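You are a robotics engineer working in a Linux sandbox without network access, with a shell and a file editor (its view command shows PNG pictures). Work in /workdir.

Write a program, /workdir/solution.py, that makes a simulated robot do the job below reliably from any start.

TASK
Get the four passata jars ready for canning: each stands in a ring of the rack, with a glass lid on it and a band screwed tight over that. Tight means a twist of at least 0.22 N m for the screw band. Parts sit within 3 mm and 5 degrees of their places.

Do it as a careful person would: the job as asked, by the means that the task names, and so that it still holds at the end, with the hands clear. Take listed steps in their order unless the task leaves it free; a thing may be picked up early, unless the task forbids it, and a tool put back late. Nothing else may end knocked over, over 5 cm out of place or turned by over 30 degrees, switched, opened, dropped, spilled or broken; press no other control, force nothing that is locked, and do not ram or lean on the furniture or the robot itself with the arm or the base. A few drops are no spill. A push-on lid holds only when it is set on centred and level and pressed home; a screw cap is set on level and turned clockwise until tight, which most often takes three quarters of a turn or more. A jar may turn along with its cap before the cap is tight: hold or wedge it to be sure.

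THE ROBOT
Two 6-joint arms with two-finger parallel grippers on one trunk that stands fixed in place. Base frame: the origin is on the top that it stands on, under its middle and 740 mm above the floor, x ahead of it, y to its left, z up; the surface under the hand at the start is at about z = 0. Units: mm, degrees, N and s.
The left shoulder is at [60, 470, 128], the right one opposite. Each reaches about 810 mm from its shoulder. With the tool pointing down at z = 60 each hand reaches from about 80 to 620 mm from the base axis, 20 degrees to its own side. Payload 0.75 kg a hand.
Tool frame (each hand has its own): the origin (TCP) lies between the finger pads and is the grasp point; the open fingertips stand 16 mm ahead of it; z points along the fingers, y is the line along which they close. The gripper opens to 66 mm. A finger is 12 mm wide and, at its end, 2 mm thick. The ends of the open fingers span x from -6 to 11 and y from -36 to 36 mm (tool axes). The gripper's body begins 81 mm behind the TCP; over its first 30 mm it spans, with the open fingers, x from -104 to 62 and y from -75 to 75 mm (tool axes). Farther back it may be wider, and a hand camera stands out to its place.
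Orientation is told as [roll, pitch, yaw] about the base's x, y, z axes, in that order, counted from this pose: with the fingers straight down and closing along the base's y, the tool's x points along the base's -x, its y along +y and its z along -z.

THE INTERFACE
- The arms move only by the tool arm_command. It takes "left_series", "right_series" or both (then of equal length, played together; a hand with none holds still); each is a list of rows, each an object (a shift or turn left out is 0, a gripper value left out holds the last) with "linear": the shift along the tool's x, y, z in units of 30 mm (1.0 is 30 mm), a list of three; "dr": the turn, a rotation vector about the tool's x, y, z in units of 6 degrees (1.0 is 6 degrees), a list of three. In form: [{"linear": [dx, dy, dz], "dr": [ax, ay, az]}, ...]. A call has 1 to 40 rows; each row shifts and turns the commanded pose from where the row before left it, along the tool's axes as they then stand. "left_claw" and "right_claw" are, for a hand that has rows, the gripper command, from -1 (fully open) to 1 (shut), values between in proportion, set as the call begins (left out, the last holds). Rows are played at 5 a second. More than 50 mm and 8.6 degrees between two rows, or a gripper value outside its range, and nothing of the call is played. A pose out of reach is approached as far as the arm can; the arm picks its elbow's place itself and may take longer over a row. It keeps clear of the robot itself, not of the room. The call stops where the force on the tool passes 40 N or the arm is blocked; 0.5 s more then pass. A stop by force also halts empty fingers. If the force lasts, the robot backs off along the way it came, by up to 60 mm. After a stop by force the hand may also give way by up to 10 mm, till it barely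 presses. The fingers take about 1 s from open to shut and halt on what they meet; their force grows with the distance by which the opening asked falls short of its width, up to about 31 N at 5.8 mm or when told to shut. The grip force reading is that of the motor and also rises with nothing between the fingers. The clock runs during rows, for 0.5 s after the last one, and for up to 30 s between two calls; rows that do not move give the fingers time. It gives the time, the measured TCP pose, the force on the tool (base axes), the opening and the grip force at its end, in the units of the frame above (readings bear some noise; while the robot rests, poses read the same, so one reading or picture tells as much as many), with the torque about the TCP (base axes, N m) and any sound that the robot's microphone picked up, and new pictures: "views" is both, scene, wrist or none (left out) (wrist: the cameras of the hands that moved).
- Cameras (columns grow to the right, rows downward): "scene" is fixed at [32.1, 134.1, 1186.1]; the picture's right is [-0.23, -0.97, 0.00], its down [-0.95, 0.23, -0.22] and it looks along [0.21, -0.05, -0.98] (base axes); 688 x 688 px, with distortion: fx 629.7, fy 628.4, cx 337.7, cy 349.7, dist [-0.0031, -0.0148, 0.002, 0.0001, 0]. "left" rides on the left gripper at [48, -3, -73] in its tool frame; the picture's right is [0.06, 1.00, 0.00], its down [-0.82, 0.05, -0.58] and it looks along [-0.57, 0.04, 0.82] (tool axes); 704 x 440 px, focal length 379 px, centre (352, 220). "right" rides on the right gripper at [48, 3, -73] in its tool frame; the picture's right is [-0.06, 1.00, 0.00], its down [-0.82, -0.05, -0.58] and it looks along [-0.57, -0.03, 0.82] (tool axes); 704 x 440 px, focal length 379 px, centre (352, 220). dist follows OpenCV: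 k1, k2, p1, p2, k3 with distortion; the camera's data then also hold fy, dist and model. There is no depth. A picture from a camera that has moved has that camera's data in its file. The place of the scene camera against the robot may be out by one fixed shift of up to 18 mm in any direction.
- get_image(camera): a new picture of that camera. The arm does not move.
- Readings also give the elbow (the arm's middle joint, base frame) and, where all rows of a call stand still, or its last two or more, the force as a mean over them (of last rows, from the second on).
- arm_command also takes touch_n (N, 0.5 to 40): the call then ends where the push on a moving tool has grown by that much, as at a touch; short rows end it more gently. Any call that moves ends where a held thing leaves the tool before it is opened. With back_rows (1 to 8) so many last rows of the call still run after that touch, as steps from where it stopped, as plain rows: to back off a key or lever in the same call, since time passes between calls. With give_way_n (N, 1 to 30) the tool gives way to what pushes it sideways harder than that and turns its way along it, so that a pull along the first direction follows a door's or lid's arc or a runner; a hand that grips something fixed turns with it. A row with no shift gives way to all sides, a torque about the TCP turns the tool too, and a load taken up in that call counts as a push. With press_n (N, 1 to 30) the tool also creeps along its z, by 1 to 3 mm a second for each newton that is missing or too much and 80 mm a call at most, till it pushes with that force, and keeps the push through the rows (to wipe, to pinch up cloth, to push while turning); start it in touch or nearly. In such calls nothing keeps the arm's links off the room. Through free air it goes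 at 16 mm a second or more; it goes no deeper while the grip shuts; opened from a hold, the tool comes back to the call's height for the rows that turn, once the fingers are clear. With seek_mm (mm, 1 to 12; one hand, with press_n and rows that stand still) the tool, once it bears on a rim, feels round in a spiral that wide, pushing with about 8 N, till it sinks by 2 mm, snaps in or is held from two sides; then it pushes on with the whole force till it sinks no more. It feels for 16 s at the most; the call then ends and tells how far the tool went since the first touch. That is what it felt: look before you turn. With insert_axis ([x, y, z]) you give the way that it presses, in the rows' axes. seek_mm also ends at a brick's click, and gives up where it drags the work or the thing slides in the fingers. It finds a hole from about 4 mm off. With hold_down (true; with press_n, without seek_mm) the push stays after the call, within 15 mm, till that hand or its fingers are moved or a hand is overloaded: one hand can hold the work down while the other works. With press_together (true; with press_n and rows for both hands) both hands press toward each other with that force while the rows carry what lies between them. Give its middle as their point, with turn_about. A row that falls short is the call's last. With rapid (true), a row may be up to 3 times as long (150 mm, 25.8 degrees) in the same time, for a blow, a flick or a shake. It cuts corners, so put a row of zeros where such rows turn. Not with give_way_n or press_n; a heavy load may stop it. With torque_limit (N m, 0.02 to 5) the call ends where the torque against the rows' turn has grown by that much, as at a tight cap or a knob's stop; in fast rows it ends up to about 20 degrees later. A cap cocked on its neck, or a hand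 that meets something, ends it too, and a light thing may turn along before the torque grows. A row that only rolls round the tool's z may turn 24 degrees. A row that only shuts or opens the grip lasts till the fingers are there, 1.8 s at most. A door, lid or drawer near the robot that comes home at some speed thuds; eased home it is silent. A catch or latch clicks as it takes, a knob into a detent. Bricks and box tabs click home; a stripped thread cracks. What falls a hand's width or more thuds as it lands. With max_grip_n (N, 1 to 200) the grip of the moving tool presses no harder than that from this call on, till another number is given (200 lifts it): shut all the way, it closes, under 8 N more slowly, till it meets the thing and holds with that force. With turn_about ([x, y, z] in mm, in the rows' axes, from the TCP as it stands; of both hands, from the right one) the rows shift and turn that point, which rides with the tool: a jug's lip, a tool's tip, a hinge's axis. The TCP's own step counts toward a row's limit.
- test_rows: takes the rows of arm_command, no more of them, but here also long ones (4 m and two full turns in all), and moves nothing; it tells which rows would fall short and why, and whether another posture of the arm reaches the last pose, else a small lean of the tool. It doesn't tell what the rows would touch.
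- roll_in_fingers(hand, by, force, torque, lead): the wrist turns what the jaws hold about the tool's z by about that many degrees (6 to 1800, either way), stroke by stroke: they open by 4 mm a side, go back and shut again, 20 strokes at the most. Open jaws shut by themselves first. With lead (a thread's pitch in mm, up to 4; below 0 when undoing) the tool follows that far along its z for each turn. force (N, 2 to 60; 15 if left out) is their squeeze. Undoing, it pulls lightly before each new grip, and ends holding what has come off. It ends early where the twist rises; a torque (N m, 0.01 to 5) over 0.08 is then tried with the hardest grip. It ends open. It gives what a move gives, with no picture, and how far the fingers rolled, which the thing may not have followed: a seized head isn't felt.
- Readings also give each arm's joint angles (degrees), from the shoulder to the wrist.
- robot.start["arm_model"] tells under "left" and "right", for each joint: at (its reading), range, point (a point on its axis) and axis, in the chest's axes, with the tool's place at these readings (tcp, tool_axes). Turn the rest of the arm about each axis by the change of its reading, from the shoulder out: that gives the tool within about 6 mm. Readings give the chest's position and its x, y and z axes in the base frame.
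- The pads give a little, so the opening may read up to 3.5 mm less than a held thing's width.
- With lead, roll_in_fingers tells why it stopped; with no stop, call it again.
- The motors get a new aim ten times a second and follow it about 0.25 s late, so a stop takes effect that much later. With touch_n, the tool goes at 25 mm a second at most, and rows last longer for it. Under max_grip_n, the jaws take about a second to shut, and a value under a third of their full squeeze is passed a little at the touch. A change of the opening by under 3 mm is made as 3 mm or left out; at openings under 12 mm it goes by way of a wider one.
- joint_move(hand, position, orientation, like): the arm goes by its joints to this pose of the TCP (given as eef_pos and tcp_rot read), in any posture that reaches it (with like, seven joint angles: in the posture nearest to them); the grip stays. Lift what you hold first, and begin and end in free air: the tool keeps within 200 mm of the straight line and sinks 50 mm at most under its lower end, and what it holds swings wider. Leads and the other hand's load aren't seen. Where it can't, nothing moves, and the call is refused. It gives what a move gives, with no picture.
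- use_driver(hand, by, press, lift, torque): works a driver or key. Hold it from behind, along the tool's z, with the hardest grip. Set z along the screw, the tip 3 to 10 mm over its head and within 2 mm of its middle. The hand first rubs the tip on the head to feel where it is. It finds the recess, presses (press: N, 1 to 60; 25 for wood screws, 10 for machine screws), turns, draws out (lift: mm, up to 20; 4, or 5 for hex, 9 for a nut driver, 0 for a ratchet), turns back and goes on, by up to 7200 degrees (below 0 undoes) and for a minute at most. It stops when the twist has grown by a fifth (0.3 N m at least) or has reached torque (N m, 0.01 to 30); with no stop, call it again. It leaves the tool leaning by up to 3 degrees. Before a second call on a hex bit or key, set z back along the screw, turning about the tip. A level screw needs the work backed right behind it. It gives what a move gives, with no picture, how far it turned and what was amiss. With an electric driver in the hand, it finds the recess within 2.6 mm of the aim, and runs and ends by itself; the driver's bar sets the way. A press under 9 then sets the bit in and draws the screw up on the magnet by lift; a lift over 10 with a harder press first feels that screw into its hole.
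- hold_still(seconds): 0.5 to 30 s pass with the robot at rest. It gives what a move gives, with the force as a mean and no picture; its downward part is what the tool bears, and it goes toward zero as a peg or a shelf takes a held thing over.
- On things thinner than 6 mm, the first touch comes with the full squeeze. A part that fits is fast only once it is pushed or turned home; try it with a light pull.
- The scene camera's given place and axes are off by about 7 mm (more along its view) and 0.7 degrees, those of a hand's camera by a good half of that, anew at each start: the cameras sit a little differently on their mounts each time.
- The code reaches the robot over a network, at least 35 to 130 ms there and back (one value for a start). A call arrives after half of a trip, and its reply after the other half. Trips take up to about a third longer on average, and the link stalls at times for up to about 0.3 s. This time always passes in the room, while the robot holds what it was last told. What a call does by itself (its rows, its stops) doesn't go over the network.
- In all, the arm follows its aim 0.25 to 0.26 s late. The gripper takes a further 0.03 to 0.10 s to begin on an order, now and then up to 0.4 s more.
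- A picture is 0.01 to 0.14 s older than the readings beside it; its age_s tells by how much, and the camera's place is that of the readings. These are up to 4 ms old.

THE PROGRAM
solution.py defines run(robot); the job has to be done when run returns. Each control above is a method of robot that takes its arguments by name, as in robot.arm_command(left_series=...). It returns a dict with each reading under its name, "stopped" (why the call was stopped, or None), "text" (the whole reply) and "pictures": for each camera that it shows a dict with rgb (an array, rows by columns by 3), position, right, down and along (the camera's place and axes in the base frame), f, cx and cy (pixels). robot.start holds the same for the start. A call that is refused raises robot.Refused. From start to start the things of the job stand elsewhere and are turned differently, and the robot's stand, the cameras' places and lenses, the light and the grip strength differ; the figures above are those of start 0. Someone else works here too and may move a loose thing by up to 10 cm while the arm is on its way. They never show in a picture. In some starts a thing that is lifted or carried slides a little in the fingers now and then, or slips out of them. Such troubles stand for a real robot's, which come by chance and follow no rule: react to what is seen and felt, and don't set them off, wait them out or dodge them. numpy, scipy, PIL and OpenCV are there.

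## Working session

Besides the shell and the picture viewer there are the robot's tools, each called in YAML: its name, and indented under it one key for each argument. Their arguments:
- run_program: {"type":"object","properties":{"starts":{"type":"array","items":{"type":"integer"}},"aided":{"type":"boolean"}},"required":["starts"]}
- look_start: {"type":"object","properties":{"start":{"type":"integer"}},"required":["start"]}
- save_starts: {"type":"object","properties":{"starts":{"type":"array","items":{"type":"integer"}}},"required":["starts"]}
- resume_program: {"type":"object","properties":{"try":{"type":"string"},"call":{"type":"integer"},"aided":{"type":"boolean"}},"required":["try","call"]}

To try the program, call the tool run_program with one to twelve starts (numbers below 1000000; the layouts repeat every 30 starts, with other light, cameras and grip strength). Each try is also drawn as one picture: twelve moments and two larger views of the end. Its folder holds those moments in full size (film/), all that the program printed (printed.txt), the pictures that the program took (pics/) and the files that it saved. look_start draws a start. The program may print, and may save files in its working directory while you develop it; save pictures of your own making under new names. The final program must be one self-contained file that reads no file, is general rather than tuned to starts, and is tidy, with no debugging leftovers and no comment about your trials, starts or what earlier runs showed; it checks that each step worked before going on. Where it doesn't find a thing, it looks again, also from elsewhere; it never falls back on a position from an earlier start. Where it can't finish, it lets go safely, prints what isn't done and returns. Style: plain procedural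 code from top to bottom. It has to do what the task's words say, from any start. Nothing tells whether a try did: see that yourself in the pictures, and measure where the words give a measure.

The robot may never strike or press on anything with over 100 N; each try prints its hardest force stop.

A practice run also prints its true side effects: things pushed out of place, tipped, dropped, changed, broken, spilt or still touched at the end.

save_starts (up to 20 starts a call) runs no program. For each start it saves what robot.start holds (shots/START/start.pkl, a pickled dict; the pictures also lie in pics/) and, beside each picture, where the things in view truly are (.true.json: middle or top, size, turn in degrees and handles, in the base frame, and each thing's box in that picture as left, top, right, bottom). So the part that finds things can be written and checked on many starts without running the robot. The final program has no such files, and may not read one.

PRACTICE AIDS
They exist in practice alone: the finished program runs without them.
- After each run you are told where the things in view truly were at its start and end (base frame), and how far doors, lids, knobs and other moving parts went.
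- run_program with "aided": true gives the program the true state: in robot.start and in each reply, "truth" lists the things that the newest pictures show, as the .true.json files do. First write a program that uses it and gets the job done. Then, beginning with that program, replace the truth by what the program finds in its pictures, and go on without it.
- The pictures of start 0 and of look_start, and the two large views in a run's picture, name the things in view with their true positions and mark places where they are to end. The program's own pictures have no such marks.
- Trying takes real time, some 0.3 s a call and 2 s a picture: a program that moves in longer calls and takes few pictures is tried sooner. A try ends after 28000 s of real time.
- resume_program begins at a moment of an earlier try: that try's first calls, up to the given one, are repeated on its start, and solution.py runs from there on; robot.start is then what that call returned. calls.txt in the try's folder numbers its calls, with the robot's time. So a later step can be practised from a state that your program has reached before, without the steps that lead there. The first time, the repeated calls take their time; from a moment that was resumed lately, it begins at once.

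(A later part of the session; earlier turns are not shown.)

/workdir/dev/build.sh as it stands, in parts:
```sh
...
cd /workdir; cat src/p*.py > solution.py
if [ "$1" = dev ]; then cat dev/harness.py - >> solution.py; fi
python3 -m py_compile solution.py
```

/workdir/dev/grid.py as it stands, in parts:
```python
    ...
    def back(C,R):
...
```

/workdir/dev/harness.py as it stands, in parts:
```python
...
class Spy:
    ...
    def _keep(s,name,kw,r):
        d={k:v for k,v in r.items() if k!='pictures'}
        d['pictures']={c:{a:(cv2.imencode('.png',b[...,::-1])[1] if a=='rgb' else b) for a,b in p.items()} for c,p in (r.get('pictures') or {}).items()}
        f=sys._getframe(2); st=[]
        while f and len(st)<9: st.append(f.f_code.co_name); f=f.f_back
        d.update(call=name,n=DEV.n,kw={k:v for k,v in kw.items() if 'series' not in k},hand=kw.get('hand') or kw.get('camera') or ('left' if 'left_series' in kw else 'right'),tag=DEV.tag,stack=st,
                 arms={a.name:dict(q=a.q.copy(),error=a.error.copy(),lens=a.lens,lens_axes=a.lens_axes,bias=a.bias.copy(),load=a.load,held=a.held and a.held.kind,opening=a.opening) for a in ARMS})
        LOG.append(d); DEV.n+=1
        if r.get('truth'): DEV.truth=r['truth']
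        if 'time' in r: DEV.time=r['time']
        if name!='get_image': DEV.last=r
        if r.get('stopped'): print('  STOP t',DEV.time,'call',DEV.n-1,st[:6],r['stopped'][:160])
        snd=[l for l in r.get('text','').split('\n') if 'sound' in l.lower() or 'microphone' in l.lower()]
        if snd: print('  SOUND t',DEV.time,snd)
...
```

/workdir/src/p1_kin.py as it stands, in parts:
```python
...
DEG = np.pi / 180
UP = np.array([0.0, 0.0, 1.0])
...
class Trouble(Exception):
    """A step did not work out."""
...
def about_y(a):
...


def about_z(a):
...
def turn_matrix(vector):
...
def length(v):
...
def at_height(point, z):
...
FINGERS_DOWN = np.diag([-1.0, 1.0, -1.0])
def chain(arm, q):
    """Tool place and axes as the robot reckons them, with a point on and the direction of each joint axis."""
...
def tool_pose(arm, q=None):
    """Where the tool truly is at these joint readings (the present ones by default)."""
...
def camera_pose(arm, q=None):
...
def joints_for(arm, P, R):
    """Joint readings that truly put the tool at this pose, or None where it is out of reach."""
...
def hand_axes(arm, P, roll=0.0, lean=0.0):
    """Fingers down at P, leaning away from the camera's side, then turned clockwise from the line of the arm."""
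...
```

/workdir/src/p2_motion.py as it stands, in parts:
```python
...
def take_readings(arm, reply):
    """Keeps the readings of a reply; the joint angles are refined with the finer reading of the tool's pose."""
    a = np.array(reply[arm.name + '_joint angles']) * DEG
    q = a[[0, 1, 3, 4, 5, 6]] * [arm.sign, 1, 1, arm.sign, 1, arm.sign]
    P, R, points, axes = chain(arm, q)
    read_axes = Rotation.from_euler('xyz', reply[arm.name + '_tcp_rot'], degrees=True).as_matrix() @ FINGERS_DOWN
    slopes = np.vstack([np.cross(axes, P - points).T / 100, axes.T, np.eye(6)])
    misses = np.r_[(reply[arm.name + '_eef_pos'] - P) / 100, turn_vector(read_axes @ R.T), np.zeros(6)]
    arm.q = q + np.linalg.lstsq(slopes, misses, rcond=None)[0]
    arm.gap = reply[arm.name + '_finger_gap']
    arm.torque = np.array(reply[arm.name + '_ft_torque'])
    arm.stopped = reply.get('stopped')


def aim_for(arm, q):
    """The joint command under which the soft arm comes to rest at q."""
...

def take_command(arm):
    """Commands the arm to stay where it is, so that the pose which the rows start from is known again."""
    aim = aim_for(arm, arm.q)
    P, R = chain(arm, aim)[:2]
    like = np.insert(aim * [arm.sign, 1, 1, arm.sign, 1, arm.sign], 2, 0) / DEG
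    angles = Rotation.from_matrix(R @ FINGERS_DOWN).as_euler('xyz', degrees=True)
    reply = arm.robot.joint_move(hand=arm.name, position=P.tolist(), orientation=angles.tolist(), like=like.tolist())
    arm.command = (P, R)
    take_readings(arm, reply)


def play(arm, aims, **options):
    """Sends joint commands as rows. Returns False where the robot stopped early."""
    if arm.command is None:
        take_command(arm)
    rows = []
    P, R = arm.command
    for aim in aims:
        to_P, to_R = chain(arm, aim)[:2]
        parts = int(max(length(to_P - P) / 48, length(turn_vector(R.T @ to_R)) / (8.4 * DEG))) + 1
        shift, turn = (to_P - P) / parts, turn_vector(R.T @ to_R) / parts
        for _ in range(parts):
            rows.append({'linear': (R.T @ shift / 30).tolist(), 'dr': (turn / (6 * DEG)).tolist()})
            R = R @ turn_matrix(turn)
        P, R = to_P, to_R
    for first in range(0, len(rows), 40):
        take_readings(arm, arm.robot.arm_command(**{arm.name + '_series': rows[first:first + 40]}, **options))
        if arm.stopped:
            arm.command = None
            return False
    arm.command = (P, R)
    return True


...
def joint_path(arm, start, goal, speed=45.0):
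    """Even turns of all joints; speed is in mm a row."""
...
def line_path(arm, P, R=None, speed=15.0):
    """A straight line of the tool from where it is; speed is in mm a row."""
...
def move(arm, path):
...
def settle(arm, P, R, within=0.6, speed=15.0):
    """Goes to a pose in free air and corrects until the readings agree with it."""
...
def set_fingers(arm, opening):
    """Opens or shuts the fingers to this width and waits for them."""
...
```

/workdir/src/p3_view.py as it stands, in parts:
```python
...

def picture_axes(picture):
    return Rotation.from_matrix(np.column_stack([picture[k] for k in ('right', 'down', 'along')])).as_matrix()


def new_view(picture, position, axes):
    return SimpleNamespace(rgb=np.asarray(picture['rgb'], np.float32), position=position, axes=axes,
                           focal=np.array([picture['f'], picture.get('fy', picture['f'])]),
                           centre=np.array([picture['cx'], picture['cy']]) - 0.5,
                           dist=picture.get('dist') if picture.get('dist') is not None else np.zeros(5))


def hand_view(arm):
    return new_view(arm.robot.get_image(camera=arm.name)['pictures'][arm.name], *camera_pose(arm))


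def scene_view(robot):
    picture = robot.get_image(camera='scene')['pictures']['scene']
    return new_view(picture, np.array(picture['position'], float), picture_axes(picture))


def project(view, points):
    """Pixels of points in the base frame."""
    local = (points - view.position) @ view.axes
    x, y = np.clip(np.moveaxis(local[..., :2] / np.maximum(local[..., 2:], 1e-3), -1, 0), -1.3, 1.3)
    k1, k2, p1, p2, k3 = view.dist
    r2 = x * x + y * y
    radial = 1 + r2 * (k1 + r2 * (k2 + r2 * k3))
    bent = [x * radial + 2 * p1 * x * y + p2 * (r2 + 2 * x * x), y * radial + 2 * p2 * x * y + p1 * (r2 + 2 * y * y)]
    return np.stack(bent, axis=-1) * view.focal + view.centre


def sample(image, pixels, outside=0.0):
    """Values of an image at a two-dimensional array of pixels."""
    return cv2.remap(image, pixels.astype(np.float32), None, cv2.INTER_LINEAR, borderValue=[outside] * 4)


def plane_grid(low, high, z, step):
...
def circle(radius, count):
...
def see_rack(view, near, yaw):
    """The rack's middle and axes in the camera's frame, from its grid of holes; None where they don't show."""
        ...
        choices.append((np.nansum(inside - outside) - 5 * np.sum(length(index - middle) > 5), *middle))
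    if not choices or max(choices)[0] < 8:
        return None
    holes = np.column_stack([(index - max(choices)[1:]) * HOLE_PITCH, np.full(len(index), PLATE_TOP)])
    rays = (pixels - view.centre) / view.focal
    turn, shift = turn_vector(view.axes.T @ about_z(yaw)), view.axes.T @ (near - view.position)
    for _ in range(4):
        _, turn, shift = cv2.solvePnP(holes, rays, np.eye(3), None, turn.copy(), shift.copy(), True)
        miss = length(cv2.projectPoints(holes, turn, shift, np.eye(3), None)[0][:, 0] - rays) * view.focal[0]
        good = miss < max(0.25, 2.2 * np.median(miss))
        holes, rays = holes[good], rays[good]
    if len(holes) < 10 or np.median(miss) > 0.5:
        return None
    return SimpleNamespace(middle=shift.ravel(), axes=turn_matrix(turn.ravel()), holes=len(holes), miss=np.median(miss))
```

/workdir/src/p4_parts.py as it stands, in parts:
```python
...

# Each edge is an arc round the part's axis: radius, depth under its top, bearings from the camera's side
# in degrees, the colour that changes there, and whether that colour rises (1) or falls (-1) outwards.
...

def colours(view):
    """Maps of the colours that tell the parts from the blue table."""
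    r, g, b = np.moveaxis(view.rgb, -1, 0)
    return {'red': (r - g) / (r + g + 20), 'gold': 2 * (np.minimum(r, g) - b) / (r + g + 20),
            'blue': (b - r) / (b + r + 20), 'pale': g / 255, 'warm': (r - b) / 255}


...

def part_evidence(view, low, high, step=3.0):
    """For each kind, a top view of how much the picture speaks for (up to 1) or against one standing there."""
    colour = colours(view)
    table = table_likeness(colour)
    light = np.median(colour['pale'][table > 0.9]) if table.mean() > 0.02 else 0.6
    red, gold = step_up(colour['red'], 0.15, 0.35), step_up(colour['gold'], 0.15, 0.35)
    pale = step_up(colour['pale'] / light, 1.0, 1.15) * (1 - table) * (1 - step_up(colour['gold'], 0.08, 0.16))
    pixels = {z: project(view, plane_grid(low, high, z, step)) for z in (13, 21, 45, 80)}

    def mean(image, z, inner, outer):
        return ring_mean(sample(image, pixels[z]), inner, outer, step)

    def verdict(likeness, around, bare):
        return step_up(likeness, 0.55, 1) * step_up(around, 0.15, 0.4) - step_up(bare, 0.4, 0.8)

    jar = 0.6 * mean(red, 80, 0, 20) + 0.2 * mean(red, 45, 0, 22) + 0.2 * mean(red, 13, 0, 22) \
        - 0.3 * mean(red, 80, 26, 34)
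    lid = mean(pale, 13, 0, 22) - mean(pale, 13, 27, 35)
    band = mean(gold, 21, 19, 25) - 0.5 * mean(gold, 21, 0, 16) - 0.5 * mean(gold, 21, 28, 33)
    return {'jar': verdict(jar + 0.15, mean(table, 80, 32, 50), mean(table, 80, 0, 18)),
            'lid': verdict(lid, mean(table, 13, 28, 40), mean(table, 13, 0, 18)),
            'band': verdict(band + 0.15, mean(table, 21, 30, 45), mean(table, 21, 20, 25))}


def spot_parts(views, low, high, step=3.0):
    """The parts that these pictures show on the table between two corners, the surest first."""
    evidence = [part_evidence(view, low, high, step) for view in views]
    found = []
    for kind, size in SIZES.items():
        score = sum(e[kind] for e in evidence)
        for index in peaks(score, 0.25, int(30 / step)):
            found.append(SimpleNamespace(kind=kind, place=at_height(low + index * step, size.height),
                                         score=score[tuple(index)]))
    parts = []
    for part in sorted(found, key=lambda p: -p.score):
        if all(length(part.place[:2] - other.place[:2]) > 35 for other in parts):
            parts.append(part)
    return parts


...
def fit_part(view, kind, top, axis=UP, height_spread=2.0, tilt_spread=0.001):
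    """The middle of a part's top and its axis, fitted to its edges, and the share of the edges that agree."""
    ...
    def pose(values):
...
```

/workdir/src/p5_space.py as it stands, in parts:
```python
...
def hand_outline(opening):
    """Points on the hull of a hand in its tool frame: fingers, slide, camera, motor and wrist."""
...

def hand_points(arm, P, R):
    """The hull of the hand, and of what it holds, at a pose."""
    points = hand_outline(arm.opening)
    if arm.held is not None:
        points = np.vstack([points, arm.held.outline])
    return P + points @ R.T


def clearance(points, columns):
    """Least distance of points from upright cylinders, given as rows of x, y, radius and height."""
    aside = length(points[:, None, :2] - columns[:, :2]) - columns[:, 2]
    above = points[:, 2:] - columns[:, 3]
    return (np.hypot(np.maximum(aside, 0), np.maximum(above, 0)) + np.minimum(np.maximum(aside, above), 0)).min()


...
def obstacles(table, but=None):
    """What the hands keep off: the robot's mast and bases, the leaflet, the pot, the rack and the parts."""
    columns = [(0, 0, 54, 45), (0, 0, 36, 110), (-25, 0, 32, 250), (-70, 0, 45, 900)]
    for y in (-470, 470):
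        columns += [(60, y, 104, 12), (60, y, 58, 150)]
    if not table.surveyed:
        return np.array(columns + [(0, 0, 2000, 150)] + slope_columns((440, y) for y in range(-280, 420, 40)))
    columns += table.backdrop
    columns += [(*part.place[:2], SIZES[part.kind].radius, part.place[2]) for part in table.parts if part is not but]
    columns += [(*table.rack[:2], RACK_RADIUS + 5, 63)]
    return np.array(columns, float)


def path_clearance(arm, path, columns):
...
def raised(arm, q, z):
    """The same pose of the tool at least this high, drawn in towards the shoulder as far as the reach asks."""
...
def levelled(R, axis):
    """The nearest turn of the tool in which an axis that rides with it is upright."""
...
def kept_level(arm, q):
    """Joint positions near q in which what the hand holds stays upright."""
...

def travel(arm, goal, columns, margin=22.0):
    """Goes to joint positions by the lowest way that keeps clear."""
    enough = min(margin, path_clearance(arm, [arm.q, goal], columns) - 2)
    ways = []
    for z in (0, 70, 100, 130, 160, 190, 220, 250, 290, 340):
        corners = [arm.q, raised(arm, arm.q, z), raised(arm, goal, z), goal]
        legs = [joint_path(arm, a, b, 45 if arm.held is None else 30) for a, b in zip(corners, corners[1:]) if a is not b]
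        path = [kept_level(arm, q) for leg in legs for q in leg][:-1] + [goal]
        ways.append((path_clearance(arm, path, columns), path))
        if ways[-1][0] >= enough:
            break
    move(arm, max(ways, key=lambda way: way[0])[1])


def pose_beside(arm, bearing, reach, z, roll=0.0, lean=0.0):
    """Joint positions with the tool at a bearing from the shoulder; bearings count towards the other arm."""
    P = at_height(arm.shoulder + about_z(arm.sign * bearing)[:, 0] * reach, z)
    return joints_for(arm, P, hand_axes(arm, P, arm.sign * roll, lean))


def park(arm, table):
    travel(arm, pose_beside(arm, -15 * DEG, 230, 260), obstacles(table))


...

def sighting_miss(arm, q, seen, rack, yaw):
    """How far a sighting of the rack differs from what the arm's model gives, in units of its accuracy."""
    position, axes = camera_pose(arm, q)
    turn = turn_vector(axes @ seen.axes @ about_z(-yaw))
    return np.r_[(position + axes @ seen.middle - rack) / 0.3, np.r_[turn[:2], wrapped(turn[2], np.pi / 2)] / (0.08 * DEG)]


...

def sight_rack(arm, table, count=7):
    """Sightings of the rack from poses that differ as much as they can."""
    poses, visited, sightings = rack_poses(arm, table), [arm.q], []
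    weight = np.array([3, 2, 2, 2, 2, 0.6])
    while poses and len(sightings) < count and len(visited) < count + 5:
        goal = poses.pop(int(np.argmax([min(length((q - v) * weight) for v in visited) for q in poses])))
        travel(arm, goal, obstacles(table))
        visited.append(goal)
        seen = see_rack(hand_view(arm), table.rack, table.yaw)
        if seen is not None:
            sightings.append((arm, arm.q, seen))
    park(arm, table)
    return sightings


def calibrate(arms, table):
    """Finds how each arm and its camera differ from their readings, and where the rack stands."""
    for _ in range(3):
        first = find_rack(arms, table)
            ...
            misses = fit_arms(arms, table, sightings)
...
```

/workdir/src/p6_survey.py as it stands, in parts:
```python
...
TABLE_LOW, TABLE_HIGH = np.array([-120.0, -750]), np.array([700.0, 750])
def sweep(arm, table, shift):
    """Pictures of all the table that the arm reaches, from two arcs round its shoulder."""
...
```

```bash
cd /workdir; python3 - <<'E'
# ---- p2
s=open('src/p2_motion.py').read()
s=s.replace("    arm.stopped = reply.get('stopped')\n","    arm.stopped = reply.get('stopped') or ('a pose was out of reach' if 'out of reach' in reply.get('text', '') else None)\n")
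old=s[s.index('def take_command'):s.index('def play')]
new='''def swing_to(arm, q):
    """Lets the robot go to q by its joints, after which the pose that rows start from is known."""
    aim = aim_for(arm, q)
    P, R = chain(arm, aim)[:2]
    like = np.insert(aim * [arm.sign, 1, 1, arm.sign, 1, arm.sign], 2, 0) / DEG
    angles = Rotation.from_matrix(R @ FINGERS_DOWN).as_euler('xyz', degrees=True)
    reply = arm.robot.joint_move(hand=arm.name, position=P.tolist(), orientation=angles.tolist(), like=like.tolist())
    take_readings(arm, reply)
    arm.command = (P, R)


'''
s=s.replace(old,new).replace("        take_command(arm)\n","        swing_to(arm, arm.q)\n")
open('src/p2_motion.py','w').write(s)
# ---- p3
s=open('src/p3_view.py').read()
old=s[s.index('def picture_axes'):s.index('def sample')]
new='''def picture_axes(picture):
    return Rotation.from_matrix(np.column_stack([picture[k] for k in ('right', 'down', 'along')])).as_matrix()


def new_view(picture, position, axes):
    return SimpleNamespace(rgb=np.asarray(picture['rgb'], np.float32), position=position, axes=axes,
                           focal=picture['f'], centre=np.array([picture['cx'], picture['cy']]) - 0.5)


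def hand_view(arm):
    return new_view(arm.robot.get_image(camera=arm.name)['pictures'][arm.name], *camera_pose(arm))


def project(view, points):
    """Pixels of points in the base frame."""
    local = (points - view.position) @ view.axes
    return np.clip(local[..., :2] / np.maximum(local[..., 2:], 1e-3), -1.3, 1.3) * view.focal + view.centre


'''
s=s.replace(old,new).replace('* view.focal[0]','* view.focal')
open('src/p3_view.py','w').write(s)
# ---- p4
s=open('src/p4_parts.py').read()
old=s[s.index('# Each edge is an arc'):s.index('def colours')]
new='''# The fingers take a part by a wall of this width, this far under its top and this far ahead of the TCP.
# Each edge is an arc round the part's axis: radius, depth under its top, bearings from the camera's side
# in degrees, the colour that changes there, and whether that colour rises (1) or falls (-1) outwards.
SIZES = {
    'jar': SimpleNamespace(height=95.0, width=46.0, wall=8.0, ahead=5.0,
                           edges=[(20.2, -0.2, (0, 55), 'red', -1), (20.2, 13.7, (105, 180), 'red', -1)]),
    'lid': SimpleNamespace(height=16.0, width=44.0, wall=7.0, ahead=10.0,
                           edges=[(23.55, 9.6, (0, 48), 'red', -1), (22.9, 4.3, (85, 180), 'pale', -1)]),
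    'band': SimpleNamespace(height=21.0, width=52.0, wall=10.0, ahead=8.0,
                            edges=[(18.7, -0.4, (0, 75), 'warm', 1), (25.55, 0.2, (115, 180), 'warm', -1)]),
}
PART_RADIUS = 28.0

# The height of a jar's top with the lid on, with the band laid on, and with the band screwed down.
LID_ON, BAND_ON, BAND_DOWN = 104.0, 109.0, 103.0


'''
s=s.replace(old,new)
s=s.replace('def part_evidence(view, low, high, step=3.0):','def part_evidence(view, low, high, floor, step):').replace('plane_grid(low, high, z, step)) for z in','plane_grid(low, high, floor + z, step)) for z in')
s=s.replace('''def spot_parts(views, low, high, step=3.0):
    """The parts that these pictures show on the table between two corners, the surest first."""
    evidence = [part_evidence(view, low, high, step) for view in views]''','''def spot_parts(views, low, high, floor=0.0, step=3.0):
    """The parts that these pictures show at a floor's height between two corners, the surest first."""
    evidence = [part_evidence(view, low, high, floor, step) for view in views]''')
s=s.replace('''place=at_height(low + index * step, size.height),
                                         score=score[tuple(index)]))''','''place=at_height(low + index * step, floor + size.height),
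                                         score=score[tuple(index)], stage='open' if kind == 'jar' else 'loose'))''')
open('src/p4_parts.py','w').write(s)
# ---- p5
s=open('src/p5_space.py').read()
old=s[s.index('def hand_points'):s.index('def clearance')]
new='''def hand_points(arm, P, R):
    """The hull of the hand, and of what it holds, at a pose."""
    points = hand_outline(arm.opening)
    if arm.held is not None:
        rim = circle(PART_RADIUS, 8) @ levelled(FINGERS_DOWN, arm.held.axis)
        points = np.vstack([points, arm.held.top - arm.held.height * arm.held.axis + rim])
    return P + points @ R.T


'''
s=s.replace(old,new)
s=s.replace("(60, y, 58, 150)","(60, y, 68, 170)")
s=s.replace("[(*part.place[:2], SIZES[part.kind].radius, part.place[2]) for part in table.parts if part is not but]","[(*part.place[:2], PART_RADIUS, part.place[2]) for part in table.parts if part is not but]")
old=s[s.index('def travel('):s.index('def pose_beside')]
new='''def travel(arm, goal, columns):
    """Goes to joint positions above the height of a jar, by the lowest way that keeps clear."""
    enough = min(22.0, path_clearance(arm, [arm.q, goal], columns) - 2)
    P, R = tool_pose(arm)
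    lowest = BAND_ON + 18 + P[2] - hand_points(arm, P, R)[:, 2].min()
    near = length(tool_pose(arm, goal)[0] - P) < 30
    ways = []
    for z in [0] * int(near) + list(np.arange(lowest, 400, 35)):
        corners = [arm.q, raised(arm, arm.q, z), raised(arm, goal, z), goal]
        legs = [joint_path(arm, a, b, 45 if arm.held is None else 30) for a, b in zip(corners, corners[1:]) if a is not b]
        path = [kept_level(arm, q) for leg in legs for q in leg][:-1] + [goal]
        ways.append((path_clearance(arm, path, columns), path))
        if ways[-1][0] >= enough:
            break
    move(arm, max(ways, key=lambda way: way[0])[1])


'''
s=s.replace(old,new)
old=s[s.index('def park'):s.index('def sighting_miss')]
new='''def resting_pose(arm):
    return pose_beside(arm, -15 * DEG, 230, 280)


def park(arm, table):
    if abs(arm.q - resting_pose(arm)).max() > 5 * DEG:
        travel(arm, resting_pose(arm), obstacles(table))


def poses_facing(arm, table, target):
    """Joint positions from which the hand's camera looks at a point, all round it and in all turns."""
    columns = obstacles(table)
    sight = np.array([-np.sin(22 * DEG), 0, np.cos(22 * DEG)])
    poses = []
    for bearing in np.arange(0, 360, 30) * DEG:
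        for slant, distance in ((8, 290), (24, 310), (38, 350), (48, 420)):
            ray = about_z(bearing) @ about_y(slant * DEG) @ -UP
            level = Rotation.align_vectors([ray], [FINGERS_DOWN @ sight])[0].as_matrix() @ FINGERS_DOWN
            for spin in np.arange(0, 360, 40) * DEG:
                R = turn_matrix(ray * spin) @ level
                P = target - ray * distance - R @ arm.lens
                q = joints_for(arm, P, R)
                if q is not None and abs(q[3]) < 45 * DEG and q[4] > 20 * DEG and q[2] > 35 * DEG \\
                        and clearance(hand_points(arm, P, R), columns) > 25:
                    poses.append(q)
    return poses


def joint_distance(a, b):
    return length((a - b) * [3, 2, 2, 2, 2, 0.6])


def views_of(arm, table, target, count):
    """Yields pictures of a point: the first from near the present pose, the others from as far apart as can be."""
    poses, visited = poses_facing(arm, table, target), []
    while poses and len(visited) < count:
        novelty = [min(joint_distance(q, v) for v in visited) if visited else -joint_distance(q, arm.q) for q in poses]
        visited.append(poses.pop(int(np.argmax(novelty))))
        travel(arm, visited[-1], obstacles(table))
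        yield hand_view(arm)


# ---------------------------------------------------------------- calibration

'''
s=s.replace(old,new)
old=s[s.index('def sight_rack'):s.index('def calibrate')]
new='''def sight_rack(arm, table):
    """Seven sightings of the rack from differing poses."""
    sightings = []
    for view in views_of(arm, table, table.rack, 11):
        seen = see_rack(view, table.rack, table.yaw)
        if seen is not None:
            sightings.append((arm, arm.q, seen))
        if len(sightings) == 7:
            break
    park(arm, table)
    return sightings


'''
s=s.replace(old,new)
open('src/p5_space.py','w').write(s)
s=open('dev/harness.py').read()
s=s.replace("held=a.held and a.held.kind","held=a.held and a.held.part.kind").replace("        snd=[","        if 'out of reach' in r.get('text',''): print('  REACH t',DEV.time,'call',DEV.n-1,st[2:7],[l[-110:] for l in r['text'].split('\\n') if 'out of reach' in l])\n        snd=[")
open('dev/harness.py','w').write(s)
E
cat > src/p7_carry.py <<'E'


# ---------------------------------------------------------------- finding a part again

def floor_of(part):
    """The height at which the topmost piece of a part stands."""
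    return part.place[2] - SIZES[part.kind].height


def measure(view, part):
    """Corrects the place of a part from a close picture. Returns its fit, or None where it isn't there."""
    spotted = spot_parts([view], part.place[:2] - 50, part.place[:2] + 50, floor_of(part), 2.0)
    guesses = [s.place for s in spotted if s.kind == part.kind and length(s.place - part.place) < 25]
    for guess in guesses[:1] + [part.place]:
        fit = fit_part(view, part.kind, guess, UP, 6.0, 2 * DEG)
        if fit.share > 0.5 and abs(fit.top[2] - part.place[2]) < 9:
            part.place = fit.top
            return fit
    return None


def unclaimed(table, part, found):
    """Of the parts found, the surest one of this part's kind that is not another known part, or None."""
    others = np.array(table.backdrop + [(*p.place[:2], 35, 200) for p in table.parts if p is not part])
    return next((f for f in found if f.kind == part.kind and f.score > 0.6 and clearance(f.place[None], others) > 0), None)


def find_again(arms, table, part):
    """Looks for a part that is not where it was: round that place from several sides, then all over the table."""
    free = sorted((arm for arm in arms if arm.held is None), key=lambda arm: length(arm.shoulder - part.place))
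    for arm in arms:
        if arm is not free[0]:
            park(arm, table)
    views, found = [], None
    for view in views_of(free[0], table, at_height(part.place, part.place[2] / 2 + 30), 5):
        views.append(view)
        found = unclaimed(table, part, spot_parts(views, part.place[:2] - 200, part.place[:2] + 200, floor_of(part)))
        if found is not None and len(views) > 1:
            break
    park(free[0], table)
    if found is None:
        views += [view for arm in free for view in sweep(arm, table, 5)]
        found = unclaimed(table, part, spot_parts(views, TABLE_LOW, TABLE_HIGH, floor_of(part)))
    if found is None:
        table.parts = [p for p in table.parts if p is not part]
        raise Trouble('a %s is lost' % part.kind)
    part.place = found.place


# ---------------------------------------------------------------- planning grips

LEANS = np.array([0, 8, -8, 16, -16, 24, -24, 32]) * DEG


def grip_point(kind, top, R):
    """Where the TCP stands when the hand, turned so, has a part with this top between its fingers."""
    return top - SIZES[kind].wall * UP - R @ [1, 0, SIZES[kind].ahead + 8 * abs(R[2, 0])]


def look_point(P, R):
    """Where the TCP stands for a close look at what it is to take at P."""
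    return P + R @ [6, 0, -50]


def side_points(P, R):
    """Where the TCP stands for a look, past what it holds, at the place where that is to go."""
    return [P + R @ [-6, side, -75] for side in (70, -70)]


def reaches(arm, P, R):
    """Whether a pose is in reach with some way to spare."""
    q = joints_for(arm, P, R)
    return q is not None and 29 * DEG < q[2] < 160 * DEG and q[4] > 15 * DEG and abs(q[5]) < 160 * DEG


def stance(arm, kind, top, lean, columns, rise, placing=False):
    """The best turn of the hand for having a part at a place, and how much room it leaves; None if there is none."""
    options = []
    for roll in np.arange(-150, 151, 15) * DEG:
        R = hand_axes(arm, top, roll, lean)
        P = grip_point(kind, top, R)
        looks = side_points(P, R) if placing else [look_point(P, R)]
        if reaches(arm, P, R) and reaches(arm, P + rise * UP, R) and any(reaches(arm, p, R) for p in looks):
            room = clearance(np.vstack([p + hand_outline(66) @ R.T for p in (P, P + rise * UP)]), columns)
            options.append(SimpleNamespace(axes=R, room=room, merit=min(room, 22) - abs(roll)))
    return max(options, key=lambda option: option.merit, default=None)


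def plan_carry(arms, table, part, top, rise, onto=None):
    """The arm and the turns of its hand at both ends that bring a part's top to a place, or None."""
    plans = []
    for arm in arms:
        for lean in LEANS:
            if any(plan.merit > 22 - 25 * abs(lean) for plan in plans):
                break
            take = stance(arm, part.kind, part.place, lean, obstacles(table, part), 25)
            put = take and stance(arm, part.kind, top, lean, obstacles(table, onto or part), rise, True)
            if put and min(take.room, put.room) > 4:
                plans.append(SimpleNamespace(arm=arm, take=take.axes, put=put.axes, lean=lean,
                                             merit=min(take.merit, put.merit) - 25 * abs(lean)))
    return max(plans, key=lambda plan: plan.merit, default=None)


# ---------------------------------------------------------------- taking and putting down

class Moved(Trouble):
    """A part is not where it was; the part is the second argument."""


def go_to(arm, table, P, R, but=None):
    goal = joints_for(arm, P, R)
    if goal is None:
        raise Trouble('the %s arm cannot reach %s' % (arm.name, np.round(P)))
    travel(arm, goal, obstacles(table, but))


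def look_closely(arm, table, part, R):
    """Brings the hand over a part and measures it."""
    go_to(arm, table, look_point(grip_point(part.kind, part.place, R), R), R)
    fit = measure(hand_view(arm), part)
    if fit is None:
        raise Moved('a %s is not where it was' % part.kind, part)
    return fit


def grip(arm, part, R):
    """Closes the fingers on a part that has just been measured, and makes sure that they have it."""
    P = grip_point(part.kind, part.place, R)
    settle(arm, P - 22 * R[:, 2], R, 1.2, 10)
    if measure(hand_view(arm), part) is None:
        raise Moved('a %s is not where it was' % part.kind, part)
    settle(arm, grip_point(part.kind, part.place, R), R, 1.2, 8)
    set_fingers(arm, 0)
    if abs(arm.gap - SIZES[part.kind].width) > 3.5:
        let_go(arm)
        raise Moved('the fingers missed a %s' % part.kind, part)
    P, R = tool_pose(arm)
    arm.held = SimpleNamespace(part=part, top=R.T @ (part.place - P) * [1, 0, 1], axis=R.T @ UP,
                               height=SIZES[part.kind].height if part.stage == 'loose' else part.place[2])


def let_go(arm):
    """Takes the push off, opens the fingers and draws the hand back."""
    arm.load = 0.0
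    move(arm, [arm.q])
    set_fingers(arm, 66)
    arm.held = None
    P, R = tool_pose(arm)
    move(arm, joint_path(arm, arm.q, raised(arm, line_path(arm, P - 25 * R[:, 2])[-1], 0), 12))


def lift(arm, by):
    arm.load = 0.0 if arm.held.part.stage == 'loose' else 3.0
    move(arm, line_path(arm, tool_pose(arm)[0] + by * UP, speed=10))


def check_hold(arm, view):
    """Measures how the held part lies in the fingers, since it may have slid."""
    held, (P, R) = arm.held, tool_pose(arm)
    if arm.gap < SIZES[held.part.kind].width - 8:
        set_fingers(arm, 66)
        arm.held, arm.load = None, 0.0
        raise Moved('a %s slipped out of the fingers' % held.part.kind, held.part)
    fits = (fit_part(view, held.part.kind, P + R @ held.top - slide * UP, R @ held.axis, 5.0, 4 * DEG)
            for slide in (0, 5, 10))
    fit = next((fit for fit in fits if fit.share > 0.55), None)
    if fit is not None:
        tilt = R.T @ fit.axis * [1, 0, 1]
        held.top, held.axis = R.T @ (fit.top - P), tilt / length(tilt)


def held_pose(arm, top, R):
    """The pose of the tool, turned about as R, that has the held part upright with its top at a place."""
    R = levelled(R, arm.held.axis)
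    return top - R @ arm.held.top, R


def lower(arm, top, R, rise):
    """Lowers the held part from a height until it bears on something. Returns how far over the place it stands."""
    P, R = held_pose(arm, top, R)
    settle(arm, P + rise * UP, R, 0.6, 10)
    aside = at_height(tool_pose(arm)[0] - P, 0) / 2
    for height in np.linspace(rise, -6, int(rise / 14) + 2)[1:]:
        move(arm, line_path(arm, P - aside + height * UP, R, 4))
        if tool_pose(arm)[0][2] > P[2] + height + 4:
            break
    return tool_pose(arm)[0][2] - P[2]


def look_past(arm, table, top, R):
    """Yields pictures of the place for the held part, from either side of it."""
    P, R = held_pose(arm, top, R)
    columns = obstacles(table)
    for point in sorted(side_points(P, R), key=lambda p: length(p - tool_pose(arm)[0])):
        if joints_for(arm, point, R) is not None and clearance(hand_points(arm, point, R), columns) > 5:
            go_to(arm, table, point, R)
            view = hand_view(arm)
            check_hold(arm, view)
            yield view


def take(arms, table, part, plan):
    """Picks a part up as planned, with the other hand out of the way."""
    for arm in arms:
        if arm is not plan.arm:
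            park(arm, table)
    look_closely(plan.arm, table, part, plan.take)
    grip(plan.arm, part, plan.take)
    table.parts = [p for p in table.parts if p is not part]
    lift(plan.arm, 25)
E
cat > /tmp/a.py <<'E'
import sys; sys.path.insert(0,'/workdir/dev')
from lib import *
E
python3 /tmp/a.py
```

```text
(no output)
```

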